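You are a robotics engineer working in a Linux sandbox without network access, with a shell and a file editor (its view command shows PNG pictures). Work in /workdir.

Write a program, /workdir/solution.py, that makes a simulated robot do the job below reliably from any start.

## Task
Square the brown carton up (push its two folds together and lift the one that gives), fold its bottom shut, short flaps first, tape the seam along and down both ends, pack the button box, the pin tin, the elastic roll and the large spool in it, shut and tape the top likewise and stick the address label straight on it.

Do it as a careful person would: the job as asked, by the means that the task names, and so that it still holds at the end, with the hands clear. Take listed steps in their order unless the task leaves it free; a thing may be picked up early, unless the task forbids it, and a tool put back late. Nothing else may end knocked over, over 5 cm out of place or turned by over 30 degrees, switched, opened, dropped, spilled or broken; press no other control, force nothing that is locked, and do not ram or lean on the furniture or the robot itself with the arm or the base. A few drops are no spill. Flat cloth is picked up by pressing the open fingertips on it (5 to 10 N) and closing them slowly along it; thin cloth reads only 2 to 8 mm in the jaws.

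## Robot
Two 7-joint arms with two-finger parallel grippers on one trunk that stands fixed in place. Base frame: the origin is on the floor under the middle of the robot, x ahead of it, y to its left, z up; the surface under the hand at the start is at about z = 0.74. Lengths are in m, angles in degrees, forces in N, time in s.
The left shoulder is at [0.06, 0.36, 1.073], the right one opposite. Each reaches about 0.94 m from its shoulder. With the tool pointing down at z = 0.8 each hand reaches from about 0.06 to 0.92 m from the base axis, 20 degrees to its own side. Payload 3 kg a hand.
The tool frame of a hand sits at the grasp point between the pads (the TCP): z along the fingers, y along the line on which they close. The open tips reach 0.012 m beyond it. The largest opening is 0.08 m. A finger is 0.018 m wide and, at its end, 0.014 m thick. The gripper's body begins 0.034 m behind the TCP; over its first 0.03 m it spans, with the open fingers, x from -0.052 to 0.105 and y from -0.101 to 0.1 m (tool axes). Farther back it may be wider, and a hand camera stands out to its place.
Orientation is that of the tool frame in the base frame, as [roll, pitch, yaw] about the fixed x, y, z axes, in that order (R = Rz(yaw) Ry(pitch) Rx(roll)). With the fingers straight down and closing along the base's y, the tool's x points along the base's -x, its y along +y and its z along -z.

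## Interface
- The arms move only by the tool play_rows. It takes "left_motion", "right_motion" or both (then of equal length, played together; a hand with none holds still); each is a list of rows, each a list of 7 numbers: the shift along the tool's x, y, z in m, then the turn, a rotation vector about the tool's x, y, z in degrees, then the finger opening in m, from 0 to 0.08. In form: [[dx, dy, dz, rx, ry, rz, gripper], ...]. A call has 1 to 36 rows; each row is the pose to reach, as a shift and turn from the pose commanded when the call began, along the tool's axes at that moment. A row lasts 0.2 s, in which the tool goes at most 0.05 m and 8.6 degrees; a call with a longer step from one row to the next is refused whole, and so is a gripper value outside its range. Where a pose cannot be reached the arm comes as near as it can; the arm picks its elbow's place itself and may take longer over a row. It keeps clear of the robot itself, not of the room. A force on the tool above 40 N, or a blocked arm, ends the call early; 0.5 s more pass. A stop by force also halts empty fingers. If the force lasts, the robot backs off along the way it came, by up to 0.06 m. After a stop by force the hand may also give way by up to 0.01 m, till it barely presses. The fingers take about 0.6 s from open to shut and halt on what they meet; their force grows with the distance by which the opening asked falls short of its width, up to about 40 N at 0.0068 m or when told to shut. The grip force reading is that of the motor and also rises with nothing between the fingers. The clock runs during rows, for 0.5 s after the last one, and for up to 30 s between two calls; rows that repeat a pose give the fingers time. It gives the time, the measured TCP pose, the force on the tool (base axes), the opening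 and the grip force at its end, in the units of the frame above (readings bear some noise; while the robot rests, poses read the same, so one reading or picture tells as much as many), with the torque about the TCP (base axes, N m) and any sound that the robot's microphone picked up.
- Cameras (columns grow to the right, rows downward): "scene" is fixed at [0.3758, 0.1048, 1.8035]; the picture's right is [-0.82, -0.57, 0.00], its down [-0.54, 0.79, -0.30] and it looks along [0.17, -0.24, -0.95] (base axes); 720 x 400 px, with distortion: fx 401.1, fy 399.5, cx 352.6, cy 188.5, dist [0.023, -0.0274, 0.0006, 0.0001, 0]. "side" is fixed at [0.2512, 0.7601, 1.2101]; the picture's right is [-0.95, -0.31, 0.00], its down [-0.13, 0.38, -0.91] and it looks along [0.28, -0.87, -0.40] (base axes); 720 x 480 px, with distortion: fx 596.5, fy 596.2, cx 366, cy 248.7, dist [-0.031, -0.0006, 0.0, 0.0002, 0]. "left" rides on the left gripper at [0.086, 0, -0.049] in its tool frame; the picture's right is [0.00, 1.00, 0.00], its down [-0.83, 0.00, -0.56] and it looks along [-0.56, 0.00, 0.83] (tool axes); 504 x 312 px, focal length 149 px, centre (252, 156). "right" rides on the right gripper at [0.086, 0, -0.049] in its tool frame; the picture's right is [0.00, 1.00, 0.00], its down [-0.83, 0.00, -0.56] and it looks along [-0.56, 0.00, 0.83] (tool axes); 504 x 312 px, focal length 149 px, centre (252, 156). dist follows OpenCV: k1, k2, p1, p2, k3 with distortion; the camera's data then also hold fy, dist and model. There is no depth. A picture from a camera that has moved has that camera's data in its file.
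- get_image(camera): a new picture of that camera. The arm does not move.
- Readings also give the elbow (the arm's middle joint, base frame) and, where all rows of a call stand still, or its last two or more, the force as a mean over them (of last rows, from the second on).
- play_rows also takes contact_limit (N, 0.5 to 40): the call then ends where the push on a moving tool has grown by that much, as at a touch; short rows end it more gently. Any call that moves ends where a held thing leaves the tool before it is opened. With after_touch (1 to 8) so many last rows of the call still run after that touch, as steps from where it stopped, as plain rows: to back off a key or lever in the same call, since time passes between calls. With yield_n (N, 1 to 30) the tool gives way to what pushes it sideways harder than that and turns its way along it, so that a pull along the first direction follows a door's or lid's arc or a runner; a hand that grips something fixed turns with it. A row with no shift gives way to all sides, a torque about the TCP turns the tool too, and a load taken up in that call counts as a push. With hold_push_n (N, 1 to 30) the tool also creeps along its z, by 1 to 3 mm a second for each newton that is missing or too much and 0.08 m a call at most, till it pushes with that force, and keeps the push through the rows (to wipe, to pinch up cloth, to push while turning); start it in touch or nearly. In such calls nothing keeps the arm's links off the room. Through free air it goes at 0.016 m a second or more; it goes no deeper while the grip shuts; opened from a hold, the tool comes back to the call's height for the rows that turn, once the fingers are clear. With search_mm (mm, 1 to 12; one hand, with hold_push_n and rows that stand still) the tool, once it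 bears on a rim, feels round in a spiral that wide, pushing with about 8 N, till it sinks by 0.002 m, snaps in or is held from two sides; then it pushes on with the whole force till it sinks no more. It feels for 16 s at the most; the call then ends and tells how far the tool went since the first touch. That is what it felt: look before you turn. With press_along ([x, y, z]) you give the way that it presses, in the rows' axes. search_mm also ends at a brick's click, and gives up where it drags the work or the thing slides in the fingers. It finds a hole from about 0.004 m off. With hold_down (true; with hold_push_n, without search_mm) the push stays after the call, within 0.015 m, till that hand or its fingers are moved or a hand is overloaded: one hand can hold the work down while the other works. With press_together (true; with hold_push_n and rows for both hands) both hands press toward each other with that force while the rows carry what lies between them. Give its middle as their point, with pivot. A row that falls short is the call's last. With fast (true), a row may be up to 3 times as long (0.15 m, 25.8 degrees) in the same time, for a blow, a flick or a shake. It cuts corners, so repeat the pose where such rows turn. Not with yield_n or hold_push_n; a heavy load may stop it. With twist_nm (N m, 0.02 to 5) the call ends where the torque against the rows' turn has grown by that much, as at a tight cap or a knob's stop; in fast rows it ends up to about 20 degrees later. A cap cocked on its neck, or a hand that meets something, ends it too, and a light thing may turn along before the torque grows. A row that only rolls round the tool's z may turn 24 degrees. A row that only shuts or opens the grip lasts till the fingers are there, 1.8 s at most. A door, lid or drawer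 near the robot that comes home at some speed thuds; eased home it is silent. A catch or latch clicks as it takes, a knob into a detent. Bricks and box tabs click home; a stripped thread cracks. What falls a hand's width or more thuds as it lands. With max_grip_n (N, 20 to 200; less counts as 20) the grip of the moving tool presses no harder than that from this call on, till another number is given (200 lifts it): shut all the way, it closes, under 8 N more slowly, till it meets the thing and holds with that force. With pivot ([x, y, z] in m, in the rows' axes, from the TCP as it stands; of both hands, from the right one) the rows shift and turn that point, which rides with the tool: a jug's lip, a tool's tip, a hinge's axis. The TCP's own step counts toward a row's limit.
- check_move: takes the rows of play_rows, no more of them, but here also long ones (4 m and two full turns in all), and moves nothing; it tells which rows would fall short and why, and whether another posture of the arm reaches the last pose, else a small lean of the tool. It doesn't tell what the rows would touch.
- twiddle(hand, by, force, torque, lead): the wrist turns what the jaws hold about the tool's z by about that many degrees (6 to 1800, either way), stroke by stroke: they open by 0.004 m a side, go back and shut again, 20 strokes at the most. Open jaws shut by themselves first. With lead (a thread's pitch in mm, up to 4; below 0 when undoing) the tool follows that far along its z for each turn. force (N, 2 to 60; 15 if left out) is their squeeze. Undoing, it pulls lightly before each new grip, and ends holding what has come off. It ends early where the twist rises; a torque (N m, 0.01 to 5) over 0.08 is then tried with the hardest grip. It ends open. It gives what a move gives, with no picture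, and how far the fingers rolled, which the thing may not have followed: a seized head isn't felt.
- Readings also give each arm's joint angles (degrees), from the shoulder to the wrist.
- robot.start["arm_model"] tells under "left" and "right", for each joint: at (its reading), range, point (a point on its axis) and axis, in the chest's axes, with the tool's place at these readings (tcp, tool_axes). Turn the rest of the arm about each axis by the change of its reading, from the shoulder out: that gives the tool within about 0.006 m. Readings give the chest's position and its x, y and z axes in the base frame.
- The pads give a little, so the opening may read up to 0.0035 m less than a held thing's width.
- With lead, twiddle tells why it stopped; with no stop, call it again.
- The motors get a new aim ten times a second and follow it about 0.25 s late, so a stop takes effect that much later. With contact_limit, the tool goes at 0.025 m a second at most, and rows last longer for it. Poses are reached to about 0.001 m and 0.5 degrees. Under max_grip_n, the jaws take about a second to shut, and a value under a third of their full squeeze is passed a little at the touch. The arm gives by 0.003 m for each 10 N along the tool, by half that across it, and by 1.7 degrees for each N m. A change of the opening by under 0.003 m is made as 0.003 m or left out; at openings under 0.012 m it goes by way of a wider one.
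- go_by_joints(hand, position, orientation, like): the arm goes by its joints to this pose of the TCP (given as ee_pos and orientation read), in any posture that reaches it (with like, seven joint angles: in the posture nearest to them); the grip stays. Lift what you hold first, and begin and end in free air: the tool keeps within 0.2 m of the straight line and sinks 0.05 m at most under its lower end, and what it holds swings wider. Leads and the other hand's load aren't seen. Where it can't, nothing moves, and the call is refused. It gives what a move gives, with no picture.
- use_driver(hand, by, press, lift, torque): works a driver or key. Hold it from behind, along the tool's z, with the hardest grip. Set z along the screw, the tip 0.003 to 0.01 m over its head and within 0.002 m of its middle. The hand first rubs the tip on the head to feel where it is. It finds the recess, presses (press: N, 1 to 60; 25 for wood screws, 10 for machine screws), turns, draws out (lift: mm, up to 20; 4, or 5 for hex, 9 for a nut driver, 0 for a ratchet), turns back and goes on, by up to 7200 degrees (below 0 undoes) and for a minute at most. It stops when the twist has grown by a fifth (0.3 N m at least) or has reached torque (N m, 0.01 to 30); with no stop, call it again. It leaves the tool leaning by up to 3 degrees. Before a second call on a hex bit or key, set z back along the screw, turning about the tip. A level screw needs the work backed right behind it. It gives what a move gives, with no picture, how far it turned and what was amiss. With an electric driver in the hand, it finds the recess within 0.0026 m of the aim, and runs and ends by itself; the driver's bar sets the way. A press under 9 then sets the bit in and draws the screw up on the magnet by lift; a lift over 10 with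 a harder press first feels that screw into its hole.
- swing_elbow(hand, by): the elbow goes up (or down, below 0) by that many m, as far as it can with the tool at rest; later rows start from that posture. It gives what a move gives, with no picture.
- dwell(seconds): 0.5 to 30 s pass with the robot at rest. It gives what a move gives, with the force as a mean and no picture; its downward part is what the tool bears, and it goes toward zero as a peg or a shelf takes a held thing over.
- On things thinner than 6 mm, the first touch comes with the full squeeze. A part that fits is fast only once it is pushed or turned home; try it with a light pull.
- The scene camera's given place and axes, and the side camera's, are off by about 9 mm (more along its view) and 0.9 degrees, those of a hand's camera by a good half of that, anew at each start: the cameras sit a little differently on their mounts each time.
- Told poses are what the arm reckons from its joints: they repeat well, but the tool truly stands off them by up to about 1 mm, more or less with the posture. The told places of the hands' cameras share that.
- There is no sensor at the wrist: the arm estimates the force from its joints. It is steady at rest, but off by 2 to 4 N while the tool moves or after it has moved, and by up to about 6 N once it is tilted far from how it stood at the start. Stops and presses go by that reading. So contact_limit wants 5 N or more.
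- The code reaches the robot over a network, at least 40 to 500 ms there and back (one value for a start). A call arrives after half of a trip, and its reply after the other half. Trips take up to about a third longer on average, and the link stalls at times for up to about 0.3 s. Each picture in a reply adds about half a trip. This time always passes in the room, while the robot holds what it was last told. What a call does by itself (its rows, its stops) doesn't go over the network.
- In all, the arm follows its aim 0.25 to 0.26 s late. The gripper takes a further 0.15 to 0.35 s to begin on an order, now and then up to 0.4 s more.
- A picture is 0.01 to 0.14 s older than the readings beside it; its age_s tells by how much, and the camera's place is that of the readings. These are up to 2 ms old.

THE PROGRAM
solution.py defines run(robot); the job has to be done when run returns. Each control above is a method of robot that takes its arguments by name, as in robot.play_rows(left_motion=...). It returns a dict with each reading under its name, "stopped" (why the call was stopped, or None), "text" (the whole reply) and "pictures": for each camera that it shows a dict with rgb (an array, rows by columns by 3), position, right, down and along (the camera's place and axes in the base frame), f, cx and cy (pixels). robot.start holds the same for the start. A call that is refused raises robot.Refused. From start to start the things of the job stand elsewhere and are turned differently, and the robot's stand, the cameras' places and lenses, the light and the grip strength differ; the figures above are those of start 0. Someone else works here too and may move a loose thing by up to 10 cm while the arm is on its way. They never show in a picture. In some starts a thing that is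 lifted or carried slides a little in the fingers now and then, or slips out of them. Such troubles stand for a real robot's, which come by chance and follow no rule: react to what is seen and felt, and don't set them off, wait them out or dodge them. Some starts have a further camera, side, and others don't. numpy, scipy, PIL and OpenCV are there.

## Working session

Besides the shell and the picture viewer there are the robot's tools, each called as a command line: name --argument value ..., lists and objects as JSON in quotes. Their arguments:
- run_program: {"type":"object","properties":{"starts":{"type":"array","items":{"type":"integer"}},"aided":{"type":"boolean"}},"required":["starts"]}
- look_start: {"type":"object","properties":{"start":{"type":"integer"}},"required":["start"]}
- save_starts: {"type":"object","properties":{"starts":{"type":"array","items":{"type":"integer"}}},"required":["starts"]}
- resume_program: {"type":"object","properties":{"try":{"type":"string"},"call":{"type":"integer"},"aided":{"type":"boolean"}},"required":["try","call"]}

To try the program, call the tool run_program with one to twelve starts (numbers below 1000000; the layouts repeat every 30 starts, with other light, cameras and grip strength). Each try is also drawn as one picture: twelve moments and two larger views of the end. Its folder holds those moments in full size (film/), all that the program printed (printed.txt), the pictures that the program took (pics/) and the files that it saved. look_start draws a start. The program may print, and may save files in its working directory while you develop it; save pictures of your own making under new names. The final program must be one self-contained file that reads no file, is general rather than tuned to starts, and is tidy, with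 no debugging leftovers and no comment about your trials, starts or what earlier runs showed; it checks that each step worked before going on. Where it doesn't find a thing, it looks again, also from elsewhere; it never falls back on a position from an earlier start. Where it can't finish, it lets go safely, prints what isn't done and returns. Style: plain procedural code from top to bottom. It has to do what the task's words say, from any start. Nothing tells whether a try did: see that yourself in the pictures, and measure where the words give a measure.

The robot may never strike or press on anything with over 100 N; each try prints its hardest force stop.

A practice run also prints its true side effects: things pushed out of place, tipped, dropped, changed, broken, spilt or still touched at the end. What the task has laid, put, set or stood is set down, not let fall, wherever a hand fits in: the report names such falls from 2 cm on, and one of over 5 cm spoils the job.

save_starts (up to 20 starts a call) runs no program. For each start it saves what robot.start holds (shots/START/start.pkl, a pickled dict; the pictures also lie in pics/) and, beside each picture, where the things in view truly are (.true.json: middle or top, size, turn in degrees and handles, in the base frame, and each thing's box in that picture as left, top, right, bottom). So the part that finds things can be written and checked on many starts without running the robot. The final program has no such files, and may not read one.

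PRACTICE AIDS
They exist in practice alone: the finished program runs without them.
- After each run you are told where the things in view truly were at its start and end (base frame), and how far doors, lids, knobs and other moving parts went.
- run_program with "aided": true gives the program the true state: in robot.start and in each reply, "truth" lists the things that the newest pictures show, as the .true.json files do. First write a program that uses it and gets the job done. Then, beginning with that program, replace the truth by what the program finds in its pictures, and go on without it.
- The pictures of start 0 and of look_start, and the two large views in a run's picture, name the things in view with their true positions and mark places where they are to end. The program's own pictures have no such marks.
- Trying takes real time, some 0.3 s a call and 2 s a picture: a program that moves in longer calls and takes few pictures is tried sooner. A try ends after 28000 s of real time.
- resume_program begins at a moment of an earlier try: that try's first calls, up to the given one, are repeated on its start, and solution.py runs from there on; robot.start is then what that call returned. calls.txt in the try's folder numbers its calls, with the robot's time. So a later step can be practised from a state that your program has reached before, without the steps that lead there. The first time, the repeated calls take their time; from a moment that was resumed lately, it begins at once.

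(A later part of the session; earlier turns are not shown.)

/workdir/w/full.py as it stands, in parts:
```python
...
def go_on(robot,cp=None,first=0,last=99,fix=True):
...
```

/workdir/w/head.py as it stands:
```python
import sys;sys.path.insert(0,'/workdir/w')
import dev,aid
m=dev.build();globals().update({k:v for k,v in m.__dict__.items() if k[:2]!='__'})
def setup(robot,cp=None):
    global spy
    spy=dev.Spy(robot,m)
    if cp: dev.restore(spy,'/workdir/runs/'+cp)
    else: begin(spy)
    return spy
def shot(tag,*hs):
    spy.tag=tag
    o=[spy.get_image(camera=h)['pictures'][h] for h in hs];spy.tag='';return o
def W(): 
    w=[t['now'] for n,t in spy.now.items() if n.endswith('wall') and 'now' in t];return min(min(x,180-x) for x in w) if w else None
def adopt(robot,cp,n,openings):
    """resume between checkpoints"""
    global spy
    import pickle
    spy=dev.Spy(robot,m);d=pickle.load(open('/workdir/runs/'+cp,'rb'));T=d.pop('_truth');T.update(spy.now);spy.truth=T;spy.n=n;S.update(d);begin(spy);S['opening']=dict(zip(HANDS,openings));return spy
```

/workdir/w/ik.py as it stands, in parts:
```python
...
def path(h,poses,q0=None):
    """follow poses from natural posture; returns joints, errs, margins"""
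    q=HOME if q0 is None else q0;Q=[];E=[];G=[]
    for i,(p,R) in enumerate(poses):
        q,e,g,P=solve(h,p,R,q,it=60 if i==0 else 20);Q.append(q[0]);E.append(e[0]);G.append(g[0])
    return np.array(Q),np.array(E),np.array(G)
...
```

View /workdir/w/a.png

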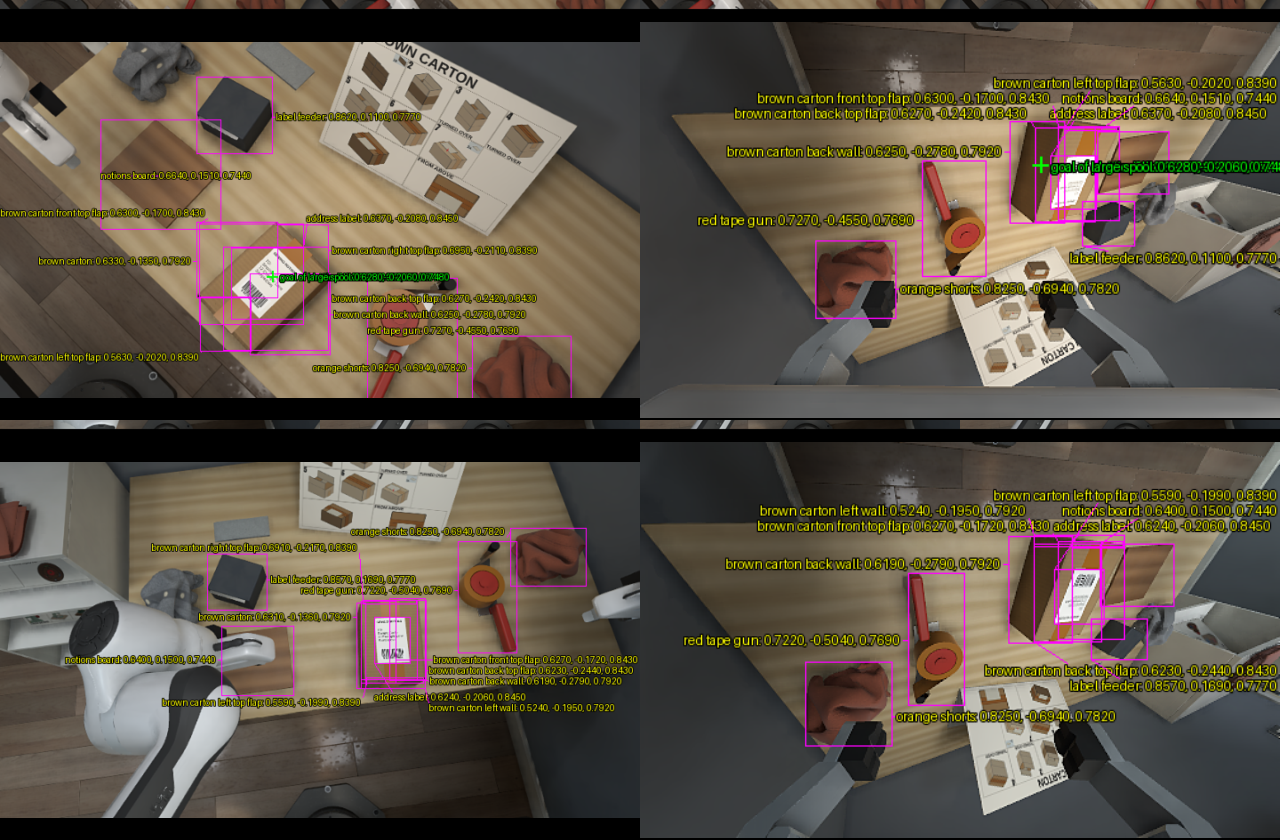

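```bash
cd /workdir; wc -l src/*.py; cat solution.py; cat w/full.py; cat w/dev.py
```

```text
  266 src/10_base.py
  290 src/20_vision.py
  138 src/30_things.py
  206 src/40_finding.py
  216 src/50_carton.py
  155 src/60_tape.py
  147 src/70_pack.py
   66 src/80_label.py
  159 src/90_run.py
 1643 total
import sys;sys.path.insert(0,'/workdir/w');import full
def run(robot): full.go_on(robot,cp='090_start49/cp_10.pkl',first=10,fix=False)
"""dev wrapper: runs the steps with logging, checkpoints and vision errors against the truth"""
from head import *
import head,traceback,time,os
TN={'tape gun':'red tape gun','label':'address label','board':'notions board'}
def thing_truth(T,n):
    if n=='fallen spool': n='large spool'
    if n=='flat carton':
        t=T.get('brown carton')
        return t and vec(*(np.array(t['centre'])+0.07*heading(t['yaw']))[:2],t['yaw']+90)
    t=T.get(TN.get(n,n))
    return t and vec(*t['centre'][:2],t['yaw']+90*(n=='label'))
def carton_truth(T,near):
    t=T.get('brown carton')
    if not t: return None
    c=np.array(t['centre'])
    if c[2]<0.75:
        w=[x['now'] for n,x in T.items() if n.endswith('wall') and 'now' in x];a=min(min(x,180-x) for x in w) if w else 0
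        return vec(*(c+0.072*np.cos(np.radians(a))*heading(t['yaw']))[:2],near[2]+wrap(t['yaw']+90-near[2],180))
    d=heading(t['yaw']+90);return vec(*(c+d*0.072*np.sign((at(near,0)-at(c,0))@d))[:2],near[2]+wrap(t['yaw']-near[2],180))
def err(p,t):
    if t is None: return '?'
    d=p-t;return '%.1f,%.1f,%.1f°'%(d[0]*1e3,d[1]*1e3,wrap(d[2],180))
def hook(fix):
    f0=m.fit;a0=m.flap_angles
    def fit(views,thing,pose,span,turn):
        p,s=f0(views,thing,pose,span,turn);n=[k for k,v in m.THINGS.items() if v[0].shape==thing[0].shape and np.allclose(v[0][:,:2],thing[0][:,:2])]
        caller=sys._getframe(1).f_code.co_name
        T=head.spy.truth;t=thing_truth(T,n[0]) if n else carton_truth(T,p)
        dev.log(f'   FIT {n[0] if n else "carton"} {caller} {np.round(p,3)} s={s:.2f} err={err(p,t)}',dev.tline(head.spy))
        if fix and t is not None and not n and caller!='find':
            d=p-t;d[2]=wrap(d[2],180)
            if s<m.GOOD-0.1 or np.hypot(*d[:2])>0.009 or abs(d[2])>5: print('FIXED',head.spy.n,round(s,2),err(p,t));return p-d,1
        return p,s
    def flap_angles(*a):
        r=a0(*a);dev.log('   FLAPS',r);return r
    def logged(name):
        f=getattr(m,name)
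        def g(*a):
            r=f(*a);dev.log('   VAL',name,{k:round(float(r[k]),3) for k in('blue','yellow','grey')} if isinstance(r,dict) else (int(r[0]),int(np.argmax(r[1])),round(float(r[1].max()),2)) if name=='gun_seat' else r);return r
        setattr(m,name,g)
    for n in('gun_seat','colours_in_carton','sits_alike','tape_seam','seam_is_taped'): logged(n)
    m.fit=fit;m.flap_angles=flap_angles
def go_on(robot,cp=None,first=0,last=99,fix=True):
    spy=setup(robot,cp);hook(fix)
    for i,(name,step) in enumerate(m.STEPS):
        if not first<=i<=last: continue
        try: step()
        except (m.Trouble,robot.Refused) as e:
            print('TROUBLE in',name,'call',spy.n,':',str(e)[:200],[f'{f.name}:{f.lineno}' for f in traceback.extract_tb(e.__traceback__)][1:4]);shot('trouble',*HANDS);break
        if i==0: dev.log('   SURVEY edge %.3f '%S['edge'],' | '.join(n+' '+err(S[n],thing_truth(spy.truth,n)) for n in list(m.THINGS)[:8]),{k:S[k] for k in('flat spot','spot','tape spot')})
        pickle_cp(spy,i+1)
    print('cps',cps,'t=%.0f'%S['reply']['time'])
cps={}
def pickle_cp(spy,i):
    import pickle
    pickle.dump({k:v for k,v in S.items() if k!='robot'}|{'_truth':spy.truth,'_n':spy.n},open(f'cp_{i}.pkl','wb'));cps[i]=spy.n;dev.log('=== checkpoint',i,spy.n)
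"""dev harness: builds the program from src/, logs, saves pictures and state"""
import glob,os,pickle,sys,types,time,numpy as np,cv2
np.set_printoptions(precision=4,suppress=True,linewidth=220)
def source(): return '\n\n'.join(open(f).read().rstrip('\n')+'\n' for f in sorted(glob.glob('/workdir/src/*.py')))
def build(src=None):
    m=types.ModuleType('m');exec(compile(src or source(),'main','exec'),m.__dict__);return m
def log(*a):
    with open('log.txt','a') as f: print(*a,file=f)
class Spy:
    def __init__(s,robot,m,verbose=True):
        s.last={};s.r=robot;s.m=m;s.start=robot.start;s.Refused=robot.Refused;s.n=0;s.truth={};s.tag='';s.verbose=verbose;s.k=0;s.note(robot.start)
    def note(s,r):
        s.now={t['name']:t for t in r.get('truth',[])};s.truth.update(s.now)
    def __getattr__(s,name):
        f=getattr(s.r,name)
        def g(**kw):
            try: r=f(**kw)
            except s.Refused as e: log('   REFUSED',name,kw.get('hand'),str(e)[:300]);raise
            s.n+=1;s.note(r)
            fr=sys._getframe(1);names=[]
            while fr and len(names)<6:
                if fr.f_code.co_filename in('main',) or fr.f_code.co_filename.endswith('solution.py'): names.append((fr.f_code.co_name,fr.f_lineno))
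                fr=fr.f_back
            names=[n for n in names if n[0] not in('move','go','shift','both','touch','wait','look','by_joints','g','<listcomp>')]
            where='%s:%d'%names[0] if names else ''
            if name=='get_image':
                c=kw['camera'];p=dict(r['pictures'][c]);s.k+=1;fn='p%03d_%s_%s'%(s.n,c[0],s.tag or names[0][0])
                cv2.imwrite(fn+'.png',p.pop('rgb')[:,:,::-1]);pickle.dump(dict(pic=p,truth=dict(s.truth),now=list(s.now),hand=c,fix=s.m.S.get('fix'),opening=s.m.S['opening'].get(c),width=s.m.S['reply'].get(c+'_width'),tool=s.m.measured(c) if c in('left','right') else None,mount=s.m.S.get('mount'),state={k:v for k,v in s.m.S.items() if k not in('robot','reply','pose','opening','heard')},keys=list(r)),open(fn+'.pkl','wb'))
            elif 'time' in r and s.verbose:
                hs=[h for h in('left','right') if h+'_motion' in kw or kw.get('hand')==h]
                o=f"#{s.n} t={r['time']:.0f} {where} "
                for h in hs: o+=f"{h[0].upper()}{np.round(r[h+'_ee_pos'],3)} F{np.round(r[h+'_force']).astype(int)} w{r[h+'_width']*1000:.1f} j{np.round(r[h+'_joint angles']).astype(int)} e{r[h+'_elbow'][2]:.2f} "
                ex=[l for l in r['text'].split('\n') if not l.startswith(('stops so far','time','left_','right_','chest','left joints','right joints'))]
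                o=' '.join(o.split())
                log(o,('!! '+' | '.join(ex)[:300]) if ex else '',tline(s))
            return r
        return g
def show(spy,tag=''): print(tag,tline(spy))
def tline(spy):
    o=[]
    for n,t in spy.now.items():
        if n=='brown carton': o.insert(0,f"C{t['centre']} {t['yaw']:.0f}/{t['tilt']}")
        elif n in('button box','pin tin','elastic roll','large spool','red tape gun','address label'):
            key=(tuple(t['centre']),t['yaw'],t['tilt']);old=spy.last.get(n)
            if old and (np.abs(np.array(old[0])-key[0]).max()>0.0015 or abs(old[2]-key[2])>3): o.append(f"~{n.split()[-1]}{t['centre']}/{t['yaw']:.0f}/{t['tilt']}")
            spy.last[n]=key
        elif 'now' in t and abs(t['now'])>1.5: o.append({'wall':'W','bottom':'B','top':'T'}[n.split()[3]]+n.split()[2][0]+f"={t['now']:.0f}")
    return ' '.join(o[:1]+sorted(o[1:])).replace(', ',',')
def checkpoint(spy,name):
    S=spy.m.S;t=S['reply']['time']
    pickle.dump({k:v for k,v in S.items() if k not in('robot',)}|{'_truth':spy.truth,'_n':spy.n},open(f'cp_{name}.pkl','wb'))
    print(f'=== checkpoint {name} at call {spy.n} t={t:.1f}')
def restore(spy,path):
    d=pickle.load(open(path,'rb'));T=d.pop('_truth');T.update(spy.now);spy.truth=T;spy.n=d.pop('_n');spy.m.S.update(d);spy.m.S['robot']=spy
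    if 'left_ee_pos' in spy.start:
        e=max(np.linalg.norm(np.array(spy.start[h+'_ee_pos'])-d['reply'][h+'_ee_pos']) for h in('left','right'))
        if e>0.003: raise SystemExit(f'checkpoint mismatch {e}')
def loadpic(f):
    f=f[:-4] if f[-4]=='.' else f
    d=pickle.load(open(f+'.pkl','rb'));p=d['pic'];p['rgb']=np.ascontiguousarray(cv2.imread(f+'.png')[:,:,::-1]);return d
```

```bash
cd /workdir; cat src/10_base.py src/90_run.py
```

```text
"""Set up a flat carton, tape its bottom, pack four notions in it, tape its top and label it."""
import re

import cv2
import numpy as np
from scipy.optimize import least_squares
from scipy.spatial.transform import Rotation

X, Y, Z = np.eye(3)
HANDS = ("left", "right")
SIDE = {"left": 1, "right": -1}

TABLE = 0.74
TIP = 0.012                      # the fingertips reach this far beyond the TCP
HALF_LONG, HALF_SHORT = 0.102, 0.072   # from the carton's middle to the mid-planes of its walls
WALL, FLAP, CARD = 0.101, 0.07, 0.0035
UPRIGHT, BOTTOM_UP = 0.105, 0.172      # the height of the long flaps' hinges, either way up
HOME = (0, 5, 0, 125, 0, 50, 0)          # joint angles with the elbow up and the tool down
ASIDE = np.array([0.42, 0.45, 1.1])      # where the left hand leaves the whole table to the right one

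# The robot, its last reply, the poses and openings last commanded, and what has been found so far.
S = {}


class Trouble(Exception):
    """A step did not work."""


class Lost(Trouble):
    """What a hand held has left its fingers."""


# ---------------------------------------------------------------- geometry

def vec(*values):
    return np.array(values, float)


def unit(v):
    return np.asarray(v, float) / np.linalg.norm(v)


def rot(axis, degrees):
    return Rotation.from_rotvec(unit(axis) * np.radians(degrees)).as_matrix()


def heading(yaw):
    return vec(np.cos(np.radians(yaw)), np.sin(np.radians(yaw)), 0)


def wrap(angle, period=360):
    return (angle + period / 2) % period - period / 2


def at(p, z):
    return vec(p[0], p[1], z)


def frame(z, x):
    z = unit(z)
    x = unit(x - z * (x @ z))
    return np.c_[x, np.cross(z, x), z]


def aim(yaw, slope):
    """The tool pointing towards yaw, slope degrees below the horizon, its camera on top."""
    return rot(Z, yaw) @ rot(Y, slope) @ frame(X, Z)


def down(yaw=0):
    """The tool pointing straight down, its camera looking towards yaw."""
    return rot(Z, yaw) @ frame(-Z, -X)


def angle_between(A, B):
    return np.degrees(Rotation.from_matrix(A.T @ B).magnitude())


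def yaw_of(direction):
    return np.degrees(np.arctan2(direction[1], direction[0]))


def wrist_turn(hand, A, B):
    """The turn about the upright from A to B that stays within the wrist's range; 0 unless both point down."""
    if max(A[2, 2], B[2, 2]) > -0.8:
        return 0.0
    middle = -65 * SIDE[hand]
    return wrap(yaw_of(-B[:, 0]) - middle) - wrap(yaw_of(-A[:, 0]) - middle)


def blend(hand, a, b, share):
    spin = wrist_turn(hand, a[1], b[1])
    rest = Rotation.from_matrix(a[1].T @ rot(Z, -spin) @ b[1]).as_rotvec()
    return a[0] + (b[0] - a[0]) * share, rot(Z, spin * share) @ a[1] @ Rotation.from_rotvec(rest * share).as_matrix()


def fingertips(R, opening):
    """The outer corners of the two fingertips, from the TCP."""
    return np.array([[x, y * (opening / 2 + 0.014), TIP] for x in (0.009, -0.009) for y in (1, -1)]) @ R.T


def lowest_point(R, opening):
    corners = fingertips(R, opening)
    return corners[corners[:, 2] < corners[:, 2].min() + 1e-4].mean(0)


# ---------------------------------------------------------------- moving

def measured(hand):
    reply = S["reply"]
    return (np.array(reply[hand + "_ee_pos"]),
            Rotation.from_euler("xyz", reply[hand + "_orientation"], degrees=True).as_matrix())


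def force(hand):
    return np.array(S["reply"][hand + "_force"])


def width(hand):
    return S["reply"][hand + "_width"]


def place_of(hand):
    return S["pose"][hand][0]


def turn_of(hand):
    return S["pose"][hand][1]


def take_reply(reply):
    S["reply"] = reply
    S["heard"] += " ".join(line for line in reply["text"].split("\n") if line.startswith("heard"))


def plan_rows(paths, step, turn):
    """Cuts the hands' lists of waypoints (position, orientation[, opening]) into rows of equal number."""
    now = {hand: S["pose"][hand] for hand in paths}
    opening = dict(S["opening"])
    rows = {hand: [] for hand in paths}
    for i in range(max(len(path) for path in paths.values())):
        goal, count = {}, 1
        for hand, path in paths.items():
            p, R, *grip = path[min(i, len(path) - 1)]
            goal[hand] = (now[hand][0] if p is None else p, now[hand][1] if R is None else R)
            opening[hand] = grip[0] if grip else opening[hand]
            A, B = now[hand][1], goal[hand][1]
            spin = wrist_turn(hand, A, B)
            count = max(count, np.linalg.norm(goal[hand][0] - now[hand][0]) / step,
                        (abs(spin) + angle_between(rot(Z, spin) @ A, B)) / turn)
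        count = int(np.ceil(count - 1e-6))
        for hand in paths:
            rows[hand] += [blend(hand, now[hand], goal[hand], k / count) + (opening[hand],)
                           for k in range(1, count + 1)]
        now = goal
    return rows


def catch_up(hand, rows):
    """The rows, cut down to a row's longest step, for a hand that has fallen behind them."""
    last, cut = S["pose"][hand], []
    for p, R, grip in rows:
        share = 1 / max(1, np.linalg.norm(p - last[0]) / 0.049, angle_between(last[1], R) / 8.3)
        last = blend(hand, last, (p, R), share)
        cut.append(last + (grip,))
    return cut


def move(left=None, right=None, step=0.045, turn=8.0, hold=0, may_stop=False, **options):
    """Takes the hands through their waypoints together. Tells whether it was stopped, where it may be."""
    paths = {hand: path if isinstance(path, list) else [path]
             for hand, path in zip(HANDS, (left, right)) if path is not None}
    rows = {hand: r + r[-1:] * hold for hand, r in plan_rows(paths, step, turn).items()}
    total, first = len(next(iter(rows.values()))), 0
    while first < total:
        end = first + 1
        while end < min(total, first + 36) and all(angle_between(turn_of(h), rows[h][end][1]) < 170 for h in rows):
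            end += 1
        motions = {}
        for hand in rows:
            p0, R0 = S["pose"][hand]
            motions[hand + "_motion"] = [
                np.r_[R0.T @ (p - p0), np.degrees(Rotation.from_matrix(R0.T @ R).as_rotvec()), grip].tolist()
                for p, R, grip in rows[hand][first:end]]
        take_reply(S["robot"].play_rows(**motions, **options))
        stopped = S["reply"]["stopped"]
        if "is now the measured one" in S["reply"]["text"]:
            S["pose"] = {hand: measured(hand) for hand in HANDS}
        slip = re.search(r"row (\d+) \((left|right) hand\): the held thing left", S["reply"]["text"])
        if slip and slip[2] not in S["picked"] and not S["lifted"]:
            # A flap has slid off the fingers, as it may.
            return move(**{hand: rows[hand][first + int(slip[1]) - 1:] for hand in rows}, may_stop=may_stop, **options)
        short = dict(re.findall(r"(left|right) hand out of reach.*?row (\d+)", S["reply"]["text"]))
        end = min([end] + [first + int(row) for row in short.values()])
        for hand in rows:
            p, R, S["opening"][hand] = rows[hand][end - 1]
            if hand in short and not stopped and np.linalg.norm(measured(hand)[0] - p) > 0.012:
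                stopped = "a pose is out of reach"
            S["pose"][hand] = measured(hand) if stopped or hand in short else (p, R)
            if hand in short:
                rows[hand][end:] = catch_up(hand, rows[hand][end:])
        if stopped and not may_stop:
            raise (Lost if "left the tool" in stopped else Trouble)(stopped)
        if stopped:
            return True
        first = end
    return False


def go(hand, p=None, R=None, opening=None, **options):
    return move(**{hand: (p, R) if opening is None else (p, R, opening)}, **options)


def shift(hand, by, **options):
    return go(hand, place_of(hand) + by, **options)


def both(poses, **options):
    """Moves through a list of {hand: waypoint}."""
    return move(**{hand: [pose[hand] for pose in poses] for hand in HANDS}, **options)


def touch(hand, by, limit=6, step=0.003):
    """Moves until something is felt."""
    if not shift(hand, by, step=step, contact_limit=limit, may_stop=True):
        raise Trouble(f"the {hand} hand felt nothing where it should have")


def reach(hand, p, R, posture=HOME):
    """Goes through free air by the joints, so that the arm ends near a known posture."""
    orientation = Rotation.from_matrix(R).as_euler("xyz", degrees=True)
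    try:
        take_reply(S["robot"].go_by_joints(hand=hand, position=p.tolist(), orientation=orientation.tolist(),
                                           like=list(posture)))
    except S["robot"].Refused:
        go(hand, p, R)
    else:
        S["pose"][hand] = measured(hand)
        if S["reply"]["stopped"]:
            raise (Lost if "left the tool" in S["reply"]["stopped"] else Trouble)(S["reply"]["stopped"])


def within_reach(hand, p):
    """Whether the hand, pointing down, gets to a place over the table."""
    return np.hypot(p[0] - 0.06, p[1] - 0.36 * SIDE[hand]) < 0.79


def put_back(hand):
    """Sets what the hand holds down where it was picked up."""
    p, R = S["picked"][hand]
    move(**{hand: [(p + 0.1 * Z, R), (p + 0.03 * Z, R)]}, step=0.02)
    go(hand, p, R, step=0.003, hold=1, contact_limit=10, may_stop=True)
    del S["picked"][hand]
    go(hand, opening=min(width(hand) + 0.028, 0.08), hold=4, max_grip_n=200)
    go(hand, p + 0.1 * Z, R, step=0.02)


def wait(seconds):
    take_reply(S["robot"].dwell(seconds=seconds))


def begin(robot):
    S.update(robot=robot, reply=robot.start, heard="", wood={}, picked={}, lifted=False, waiting=list(ITEMS))
    S["mount"] = {hand: np.zeros(6) for hand in HANDS}
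    S["pose"] = {hand: measured(hand) for hand in HANDS}
    S["opening"] = {hand: 0.08 for hand in HANDS}
# ---------------------------------------------------------------- the job

def find_things():
    survey()
    plan_places()


def open_carton():
    rest("left")
    for _ in range(5):
        drag_flat()
        see_carton(THINGS["flat carton"])
        off = S["carton"] - S["flat spot"]
        if np.hypot(*off[:2]) < 0.02 and abs(off[2]) < 3.5:
            break
    else:
        raise Trouble("the flat carton does not slide to its place")
    opened = 0
    for _ in range(3):
        square_up(opened)
        opened = see_tube()
        if opened > 70:
            return
    raise Trouble("the carton does not stay square")


def turn_bottom_up():
    tip_over(HALF_LONG + CARD / 2, (-0.02, 0.042), -25, (0.0735, 0.155, 0.1205))
    S["carton"] = at(S["carton"], 90)
    see_carton(carton(BOTTOM_UP, 0, 0))


def swing_to(height, short, goal):
    for _ in range(3):
        swing_round(height, goal)
        see_carton(carton(height, 0, short))
        off = S["carton"] - goal
        if np.hypot(*off[:2]) < 0.012 and abs(off[2]) < 6:
            return
    raise Trouble("the carton does not slide to its place")


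def fold_shut(height, taping_x):
    fold_short_flaps(height)
    see_carton(carton(height, 0, 50))
    for _ in range(3):
        crease_short_flaps(height)
        views = see_carton(carton(height, 0, 85))
        if flap_angles(views, height, 0, 85, X).min() >= 78:
            break
    else:
        raise Trouble("the short flaps do not stay down")
    swing_to(height, 85, at(S["tape spot"], min(13, (taping_x - S["tape spot"][0]) / 0.0036 - 1)))
    hold_shut(height)


def hold_shut(height):
    shut_long_flaps(height)
    rest("right")
    pose, score = fit([look(hand) for hand in HANDS], carton(height, 90, 90), S["carton"], 0.014, 7)
    if score < GOOD - 0.1:
        raise Trouble("the long flaps are not shut")
    S["carton"] = pose


def tape_shut(height):
    for attempt in range(3):
        if attempt:
            hold_shut(height)
        bring_gun(height)
        whole = False
        try:
            whole = tape_seam(height)
            put_back("right")
        except Lost:
            find_lost_gun()
            take_gun()
            put_back("right")
        del S["gun's place"]
        if seam_is_taped(see_carton(carton(height, 90, 90)), height) and (whole or attempt == 2):
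            return
    raise Trouble("the tape does not cover the seam")


def turn_upright():
    tip_over(HALF_SHORT + CARD / 2, (-0.02, 0.02), -25, (0.1205, 0.172, 0.104))
    tip_over(HALF_SHORT + CARD / 2, (-0.03, 0.02), -80, (0.104, 0.132, 0.0535))
    see_carton(carton(UPRIGHT, 0, 0))


def pack_all():
    farthest = PACKING["button box"][3]
    if not within_reach("left", S["carton"] + farthest) and within_reach("left", S["pack spot"] + farthest):
        swing_to(UPRIGHT, 0, S["pack spot"])
    spread_long_flaps()
    see_carton(carton(UPRIGHT, -87, 0))
    hand = "left" if within_reach("left", S["carton"] + farthest - 0.005 * X) else "right"
    if hand == "right":
        go("left", ASIDE)
    shares = {}
    for name in ITEMS:
        shares = pack(hand, name, shares)
    see_carton(carton(UPRIGHT, -87, 0))


def stand_flaps_up():
    go("left", ASIDE)
    for side in (-1, 1):
        raise_long_flap(side)
    see_carton(carton(UPRIGHT, 0, 0))
    swing_to(UPRIGHT, 0, at(S["spot"], 90))


def stick_label():
    take_label()
    lay_label()
    if not label_is_straight(see_carton(carton(UPRIGHT, 90, 90))):
        raise Trouble("the label is not to be seen lying straight on the carton")


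def let_go():
    """Sets down what the hands hold, opens them and lifts them clear."""
    if S["lifted"]:
        move(**{hand: (place_of(hand) - 0.15 * Z, None) for hand in HANDS}, step=0.004, contact_limit=8, may_stop=True)
        move(**{hand: (place_of(hand) + 0.04 * SIDE[hand] * Y, None) for hand in HANDS}, step=0.005, may_stop=True)
    for hand in HANDS:
        if hand not in S["picked"]:
            go(hand, opening=max(width(hand), 0.03), hold=3, may_stop=True)
        go(hand, at(place_of(hand), max(place_of(hand)[2], 1.03)), step=0.02, may_stop=True)
    for hand in list(S["picked"]):
        go(hand, at(S["picked"][hand][0], 1.0), S["picked"][hand][1], step=0.02)
        put_back(hand)


STEPS = (("finding the things", find_things),
         ("squaring the carton up", open_carton),
         ("turning it bottom up", turn_bottom_up),
         ("folding its bottom shut", lambda: fold_shut(BOTTOM_UP, 0.605)),
         ("taping its bottom", lambda: tape_shut(BOTTOM_UP)),
         ("turning it upright", turn_upright),
         ("packing", pack_all),
         ("standing its flaps up", stand_flaps_up),
         ("folding its top shut", lambda: fold_shut(UPRIGHT, 0.583)),
         ("taping its top", lambda: tape_shut(UPRIGHT)),
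         ("labelling", stick_label))


def run(robot):
    begin(robot)
    for done, (_, step) in enumerate(STEPS):
        try:
            step()
        except (Trouble, robot.Refused) as trouble:
            print(f"Stopped: {trouble}. Not done: {', '.join(name for name, _ in STEPS[done:])}.")
            try:
                let_go()
            except (Trouble, robot.Refused) as trouble:
                print(f"The hands could not be cleared: {trouble}.")
            return
```

```bash
cd /workdir; cp -r src old/src_096; cat > solution.py <<'E'
import sys;sys.path.insert(0,'/workdir/w');import full
def run(robot): full.go_on(robot,fix=False)
E
cat src/50_carton.py src/60_tape.py
```

```text
# ---------------------------------------------------------------- the carton's shape

def drag_flat():
    """Slides the flat carton to its place, square to the robot, under the open right fingertips."""
    def grip_yaw():
        yaw = np.clip(0, -40 - min(turn(), 0), 120 - max(turn(), 0))
        return yaw + wrap(S["flat carton"][2] - yaw, 90)

    def turn():
        """The hand turns a little further than the carton, which lags behind."""
        wanted = -wrap(S["flat carton"][2] - 20, 180) - 20
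        return wanted + np.clip(0.2 * wanted, -3.5, 3.5)

    S["flat carton"] = S["carton"]
    close_in("right", "flat carton", lambda name, rise: (at(S[name], TABLE + rise), down(grip_yaw())),
             (0.16, 0.035), "left")
    middle, goal, start_yaw = S["flat carton"], S["flat spot"], grip_yaw()
    go("right", at(middle, TABLE + 0.035), down(start_yaw), step=0.02)
    touch("right", -0.022 * Z)
    low = place_of("right")[2] - 0.004
    go("right", at(middle, low), step=0.002, hold=1)
    move(right=[(at(middle + (goal - middle) * min(1, 1.4 * s) + 0.022 * np.sin(np.pi * s) * X, low),
                 down(start_yaw + turn() * s)) for s in np.linspace(0, 1, 11)[1:]], step=0.015, turn=4, hold=1)
    shift("right", 0.03 * Z, step=0.01)
    S["carton"] = goal


def square_up(opened):
    """Pushes the two folds together, lifts the right one and bends the tube over so that it stays square."""
    x, fold = S["carton"][0], S["carton"][1] + 0.102 + 0.069 * np.cos(np.radians(opened))
    room = float(np.clip(fold - (S["left limit"] - 0.155), 0, 0.12))

    def stop(y, lean, z):
        R = rot(X, -lean) @ down(-90)
        tip = vec(x, y, TABLE + z + 0.0012 + 0.018 * np.sin(np.radians(lean)))
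        return tip - R @ vec(-0.009, 0, TIP), R, 0.0

    def lifter(y, a, more=0.0, press=1.0):
        wall = rot(X, -a) @ -Y
        corner = vec(x, y - 0.202, TABLE + CARD) + 0.14 * wall
        squeeze = np.interp(a, (0, 5, 10, 17, 30, 45, 78, 100),
                            (0.012, 0.025 + more, 0.026 + more, 0.0205, 0.006, 0.003, 0.002, 0))
        load = np.interp(a, (55, 75, 105, 130), (0, 0.0045, 0.005, 0.002))
        R = rot(X, -np.interp(a, (32, 72), (8, 45))) @ down(90)
        contact = vec(-0.009, 0, TIP - np.interp(a, (0, 10, 45), (0.002, 0.0055, 0.012)))
        return corner + press * (squeeze * Y - load * wall) - R @ contact, R, 0.0

    def both_at(a, more=0.0, gap=0.0):
        y = fold - room * np.interp(a, (max(opened, 36), max(opened, 36) + 16), (0, 1))
        lean, z = np.interp(a, (50, 64, 78), (0, 27, 29)), np.interp(a, (24, 34, 64, 78), (0, 0.003, 0.003, 0.007))
        return {"left": stop(y + 0.45 * gap, lean, z), "right": lifter(y - gap, a, more)}

    first = max(opened - 8, 0)
    clear = both_at(first, gap=0.026)
    both([{hand: (p + rise * Z, R, 0.0) for hand, (p, R, _) in clear.items()} for rise in (0.2, 0.03)])
    for more in (0.0, 0.003, 0.005, None):
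        both([clear], step=0.008)
        if more is None:
            raise Trouble("the carton's folds do not give")
        both([both_at(first)], step=0.004, hold=1)
        if opened:
            break
        if not both([both_at(a, more) for a in np.arange(1, 31, 1.5)], hold=2, may_stop=True):
            if force("left")[1] - force("right")[1] < 32:
                break
            both([both_at(a) for a in (25, 20, 15, 10, 5, 0)])
    both([both_at(a) for a in np.arange(first or 32, 79, 2)], step=0.009, turn=4, hold=1, may_stop=True)
    fold -= room
    press = np.interp(force("right")[2], (17, 33), (1, 0.4))
    both([{"left": stop(fold + np.interp(a, (80, 96), (0, 0.018)), 29, 0.007), "right": lifter(fold, a, press=press)}
          for a in range(80, 97, 2)], step=0.009, turn=4, hold=1, may_stop=True)
    for waypoint in (stop(fold + 0.04, 29, 0.02), stop(fold + 0.07, 27, 0.12), stop(fold + 0.16, 0, 0.3)):
        move(left=waypoint, step=0.03, may_stop=True)
    move(right=[lifter(fold, a, press=press) for a in range(98, 135, 3)], hold=12, may_stop=True)
    move(right=[lifter(fold, a, press=-0.5) for a in range(126, 81, -4)]
         + [(lifter(fold, 82)[0] + vec(0, -0.02, 0.05), None)])
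    S["carton"] = vec(x, fold - 0.11, 0)


def wall_hold(middle, yaw, reach, roll, offset):
    """Both hands' fingertips on two opposite walls, which face left and right of the heading yaw."""
    across = heading(yaw + 90)
    up = rot(across, roll) @ Z
    poses = {}
    for hand in HANDS:
        outward = SIDE[hand] * across
        R = frame(-outward * np.cos(np.radians(14)) - up * np.sin(np.radians(14)), up)
        poses[hand] = (middle + offset + outward * reach - R @ vec(0.009, 0, TIP), R, 0.03)
    return poses


def tip_over(half_width, grip, roll, heights):
    """Lifts the carton between both hands and turns it a quarter forwards.

    grip is where the fingertips lie, ahead of and above the walls' middle; heights are those of
    that middle over the table before, during and after the turn.
    """
    def pose(p, height, heading_now, angle, gap):
        offset = rot(Z, heading_now) @ rot(Y, angle) @ vec(grip[0], 0, grip[1])
        return wall_hold(at(p, TABLE + height), heading_now, half_width + gap, roll + angle, offset)

    middle, yaw, goal, goal_yaw = S["carton"], S["carton"][2], S["spot"], 0
    before, during, after = heights
    squeeze = -0.005
    above = pose(middle, before + 0.17, yaw, 0, 0.05)
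    both([{hand: (above[hand][0], rot(X, -SIDE[hand] * 50) @ down(0), 0.03) for hand in HANDS}]
         * bool(turn_of("left")[2, 2] < -0.8) + [above, pose(middle, before + 0.03, yaw, 0, 0.025)])
    both([pose(middle, before, yaw, 0, 0.012)], step=0.02)
    both([pose(middle, before, yaw, 0, squeeze)], step=0.004, hold=1)
    S["lifted"] = True
    both([pose(middle, before + 0.01, yaw, 0, squeeze)], step=0.005)
    both([pose(middle, during, yaw, 0, squeeze)]
         + [pose(middle + (goal - middle) * s, during, yaw + (goal_yaw - yaw) * s, 90 * s, squeeze)
            for s in np.linspace(0, 1, 16)[1:]]
         + [pose(goal, after + 0.008, goal_yaw, 90, squeeze)], step=0.02)
    both([pose(goal, after - 0.001, goal_yaw, 90, squeeze)], step=0.003, hold=1)
    S["lifted"] = False
    both([pose(goal, after - 0.001, goal_yaw, 90, 0.012)], step=0.004)
    both([pose(goal, after + 0.02, goal_yaw, 90, 0.025), pose(goal, after + 0.14, goal_yaw, 90, 0.05)], may_stop=True)
    S["carton"] = goal


def on_flap(hinge, outward, angle, radius, R, gap=0.0, opening=0.0):
    """The leading fingertip on the outer face of a flap that is turned in by angle, radius from its hinge."""
    s, c = np.sin(np.radians(angle)), np.cos(np.radians(angle))
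    along, normal = Z * c - outward * s, outward * c + Z * s
    corners = fingertips(R, opening)
    leading = corners.mean(0) - np.sign(R[:, 1] @ outward) * opening / 2 * R[:, 1]
    return (hinge + along * (radius - leading @ along)
            + normal * (CARD / 2 + gap - (corners @ normal).min()), R, opening)


def fold_short_flaps(height):
    """Folds in the two short flaps, on the left and the right, together, so that the carton stays put."""
    middle, yaw, hinge_height = S["carton"], S["carton"][2] - 90, TABLE + height - 0.004

    def pose(angle, gap=0.0, rise=0.0):
        poses = {}
        for hand in HANDS:
            outward = SIDE[hand] * heading(yaw + 90)
            R = rot(heading(yaw), -SIDE[hand] * 48) @ down(yaw)
            poses[hand] = on_flap(at(middle, hinge_height + rise) + outward * HALF_LONG, outward, angle, 0.045, R, gap)
        return poses

    both([pose(0, 0.04, 0.09), pose(0, 0.02)])
    both([pose(a) for a in np.linspace(0, 105, 16)], step=0.007, hold=5)
    both([pose(a) for a in np.linspace(105, 40, 7)] + [pose(30, 0.02, 0.03), pose(0, 0.04, 0.09)], step=0.02)


def holding_pose(height, along, across, direction, slope, rise):
    """The left fingertips, spread, on the carton's top; direction and slope tell how the hand points."""
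    R = aim(S["carton"][2] + direction, slope)
    p = placed(vec(along, across, height + CARD / 2 + rise), S["carton"])
    return p - lowest_point(R, 0.06), R, 0.06


def shut_long_flaps(height):
    """Folds in both long flaps and leaves the left hand astride the seam, holding them down."""
    middle, yaw, hinge_height = S["carton"], S["carton"][2], TABLE + height

    def pose(hand, angle, gap=0.0, rise=0.0):
        outward = SIDE[hand] * heading(yaw + 90)
        R = rot(heading(yaw), -SIDE[hand] * 55) @ down(yaw - SIDE[hand] * 90)
        hinge = at(middle, hinge_height + rise) + outward * HALF_SHORT + 0.025 * heading(yaw)
        return on_flap(hinge, outward, angle, 0.055, R, gap)

    def poses(*values):
        return {hand: pose(hand, *values) for hand in HANDS}

    def sweep(angle, gap=0.0, rise=0.0):
        hinge = at(middle, hinge_height + rise) + HALF_SHORT * heading(yaw + 90) - 0.066 * heading(yaw)
        return on_flap(hinge, heading(yaw + 90), angle, 0.05, aim(yaw - 47, 40), gap, 0.06)

    both([poses(0, 0.05, 0.09), poses(0, 0.03)])
    both([poses(a) for a in np.linspace(0, 96, 16)], step=0.007, hold=10)
    move(left=[pose("left", a) for a in (80, 60, 40, 20)] + [pose("left", 0, 0.05, 0.1)], step=0.02)
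    reach("left", *sweep(0, 0.04, 0.1)[:2], (41, 34, -2, 111, 126, 19, -2))
    move(left=[sweep(10, 0.02, 0.02), sweep(20, 0.005)])
    move(left=[sweep(a) for a in range(25, 90, 8)]
         + [holding_pose(height, -0.062, v, -47, 40, h) for v, h in ((0.03, 0.002), (0, 0.002), (0, -0.01))],
         step=0.007, hold=1)
    move(right=[pose("right", 90, 0.02), pose("right", 0, 0.05, 0.1)], step=0.02)


def crease_short_flaps(height):
    """Bends each short flap far in, between the right fingers astride its wall, so that it stays down."""
    middle, yaw, hinge_height = S["carton"], S["carton"][2] - 90, TABLE + height - 0.004
    across, R = heading(yaw + 90), down(yaw)
    for side in (1, -1):
        wall = middle + side * HALF_LONG * across - 0.036 * heading(yaw)
        astride, low = wall - side * 0.011 * across, hinge_height - 0.014
        go("right", at(astride, hinge_height + 0.065), R, 0.042)
        go("right", at(astride, low + 0.016), step=0.012)
        go("right", at(astride, low), step=0.005, hold=1)
        for inward, opening in ((0.013, 0.03), (0.007, 0.018)):
            go("right", at(wall - side * inward * across, low), opening=opening, hold=3, may_stop=True)
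        wait(1.5)
        go("right", at(astride, low), opening=0.042, hold=3)
        go("right", at(astride, hinge_height + 0.065), step=0.02)


def swing_round(height, goal):
    """Turns and slides the standing carton by a long flap."""
    def pose(share, rise):
        now = S["carton"] + (goal - S["carton"]) * share
        return placed(vec(0, HALF_SHORT, height + FLAP - 0.014 + rise), now), down(now[2])

    go("right", *pose(0, 0.06), 0.05)
    go("right", *pose(0, 0), step=0.02)
    go("right", opening=0.0, hold=4)
    if not 0.001 < width("right") < 0.008:
        raise Trouble("the long flap is not between the fingers")
    move(right=[pose(s, 0.001) for s in np.linspace(0, 1, 16)] + [pose(1, 0)], step=0.012, hold=2)
    go("right", opening=0.04, hold=3)
    go("right", *pose(1, 0.06))
    S["carton"] = goal
# ---------------------------------------------------------------- taping

GUN_GRIP = vec(-0.041, -0.0172, 0.025)    # on its handle, from its middle, the roller lying ahead
ROLLER = vec(-0.181, -0.034, -0.004)      # in the tool's axes
END = HALF_LONG + CARD / 2


def gun_rest_pose(rise):
    return placed(GUN_GRIP + rise * Z, S["tape gun"]), down(S["tape gun"][2])


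def gun_carry_pose():
    return at(S["tape spot"] + vec(-0.08, -0.2, 0), 1.08), rot(X, 90) @ down(0)


def gun_pose(height, s, rise, swing):
    """The roller s beyond the carton's middle and rise over its top, the gun swung away by swing."""
    across = heading(S["carton"][2] + 90)
    R = rot(across, -swing) @ frame(across, Z)
    return placed(vec(s, 0, height + CARD / 2 + rise), S["carton"]) - R @ ROLLER, R


def gun_seat():
    """How wide the handle shows under the camera, and how sharply it seems to end in each of the lowest rows."""
    view = look("right")
    red = view["maps"][map_of("red"), :, 130:375] > 0
    middle = 130 + int(np.median(np.r_[np.nonzero(red[170:215])[1], 122]))
    tone = np.log(cv2.GaussianBlur(view["rgb"], (0, 0), 0.8) + 10)
    steps = abs(tone[-75:] - tone[-77:-2]).max(2)
    only_narrow = np.median(steps[:, middle - 110:middle + 110], 1) < 0.08
    return red[20:120].sum(1).mean(), np.median(steps[:, middle - 12:middle + 13], 1) * only_narrow


def sits_alike(before, now):
    end = np.argmax(before[1])
    ends_alike = before[1][end] < 0.25 or now[1][max(end - 7, 0):end + 3].max() >= 0.6 * now[1].max()
    return ends_alike and abs(now[0] - before[0]) < 0.14 * before[0]


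def take_gun():
    """Grips and lifts the gun. Returns how it sat in the fingers."""
    for _ in range(3):
        close_in("right", "tape gun", lambda name, rise: gun_rest_pose(rise), (0.16, 0.07))
        go("right", *gun_rest_pose(0.045), 0.05, step=0.02)
        if not go("right", *gun_rest_pose(0), step=0.015, hold=1, may_stop=True):
            go("right", opening=0.0, hold=5)
            if 0.018 < width("right") < 0.026:
                seat = gun_seat()
                S["tape gun"] = S.setdefault("gun's place", S["tape gun"])
                S["picked"]["right"] = gun_rest_pose(0)
                shift("right", 0.02 * Z, step=0.005)
                shift("right", 0.08 * Z, step=0.02)
                return seat
            go("right", opening=0.05, hold=4)
        shift("right", 0.1 * Z)
    raise Trouble("the tape gun's handle does not come between the fingers")


def find_lost_gun():
    S["picked"].pop("right", None)
    look_around("right", "tape gun")


def bring_gun(height):
    """Brings the gun to the carton's far wall, and grips it anew if it has slid in the fingers on the way."""
    way = [gun_carry_pose(), gun_pose(height, 0.1, 0.13, 30), gun_pose(height, END + 0.04, 0.06, -12)]
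    for _ in range(5):
        try:
            seat = take_gun()
            move(right=way[0], step=0.02)
            move(right=way[1:], step=0.03)
            if sits_alike(seat, gun_seat()):
                return
            move(right=way[::-1], step=0.03)
            put_back("right")
        except Lost:
            find_lost_gun()
    raise Trouble("the tape gun keeps slipping")


def seam_is_taped(views, height):
    pieces = [grid(0.012, 0.008, height + CARD / 2) + s * X for s in np.linspace(-0.08, 0.08, 5)]
    return all(scores(views, (patch(piece, "tape"), []), S["carton"])[0] > 0.1 for piece in pieces)


def tape_seam(height):
    """Lays a strip up the far wall, along the seam and down the near wall, while the left hand holds the flaps.

    Tells whether the tape was heard to run from the far wall on, in one piece.
    """
    along = heading(S["carton"][2])

    def gun(*values):
        return gun_pose(height, *values)

    def corner(side, angle, swing, radius):
        s, c = np.sin(np.radians(angle)), np.cos(np.radians(angle))
        return gun(side * (END - 0.003 + (radius + 0.003) * s), -0.003 + (radius + 0.003) * c, swing)

    def holder(*values):
        return holding_pose(height, *values)

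    def roll(poses, normal, gap, last_gap, step):
        """Rolls through poses, functions of the roller's gap, closing in till it pushes or pries the jaws."""
        free, jaws = force("right") @ normal, width("right")
        for pose in poses:
            go("right", *pose(gap), step=0.004, hold=1)
            while force("right") @ normal - free < 4.5 and width("right") < jaws + 0.0005 and gap > last_gap:
                gap -= step
                go("right", *pose(gap), hold=1)
        return gap

    def roll_on_wall(side, rises, swing, gap):
        poses = [lambda gap, rise=rise: gun(side * (END + gap), rise, swing) for rise in rises]
        return roll(poses, side * along, gap, -0.008, 0.0015)

    def cut(gap, free):
        """Swings the gun upright, the roller on the near wall, until the blade parts the tape."""
        for swing in (42, 37, 32, 27, 22):
            go("right", *gun(-END - gap, -0.049, swing), step=0.012, turn=4, hold=1)
            while "snap" not in S["heard"] and (free - force("right")) @ along < 3 and gap > -0.008:
                gap -= 0.0015
                go("right", *gun(-END - gap, -0.049, swing), hold=1)
            if "snap" in S["heard"]:
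                return swing
        raise Trouble("the tape does not cut")

    on_seam, beside_seam = (-0.062, 0, -47, 40), (0.0, 0.055, -90, 35)
    S["heard"] = ""
    go("left", *holder(*on_seam, -0.01), step=0.005, hold=1)
    go("right", *gun(END + 0.025, -0.048, -22), step=0.03)
    gap = roll_on_wall(1, (-0.048, -0.03, -0.008), -30, 0.008)
    started = "rip" in S["heard"]
    move(right=[corner(1, a, -a / 3, np.interp(a, (0, 90), (0.012, gap + 0.003))) for a in (72, 54, 36, 18, 0)],
         step=0.004, turn=4, hold=1)
    low = roll([lambda gap: gun(END - 0.011, gap, 0)], Z, 0.011, 0.001, 0.001)
    go("right", *gun(0.015, low - 0.0005, 12), step=0.008, hold=1)

    move(left=[holder(*on_seam, 0.03), holder(-0.062, 0.1, -60, 40, 0.05), holder(0, 0.1, -90, 35, 0.04),
               holder(*beside_seam, 0.01)], step=0.02)
    for rise in (-0.007, -0.0095, -0.012, -0.014):
        if go("left", *holder(*beside_seam, rise), step=0.005, hold=1, may_stop=True) or force("left")[2] > 16:
            break

    go("right", *gun(0.003 - END, low - 0.003, 55), step=0.008, hold=1)
    move(right=[corner(-1, a, 55 + a / 3, 0.014) for a in (30, 60, 90)] + [gun(-END - 0.014, -0.011, 85)],
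         step=0.005, turn=4, hold=1)
    free = force("right")
    gap = roll_on_wall(-1, (-0.011, -0.024, -0.037, -0.049), 82, 0.007)
    whole, S["heard"] = started and "snap" not in S["heard"], ""
    swing = cut(gap + 0.002, free)
    move(right=[gun(-END - 0.04, -0.049, swing), gun(-END - 0.05, 0.08, swing)], step=0.015)
    move(left=[holder(*beside_seam, 0.03), holder(0, 0.15, -90, 45, 0.15)], step=0.02)
    go("right", *gun_carry_pose(), step=0.02)
    return whole
```

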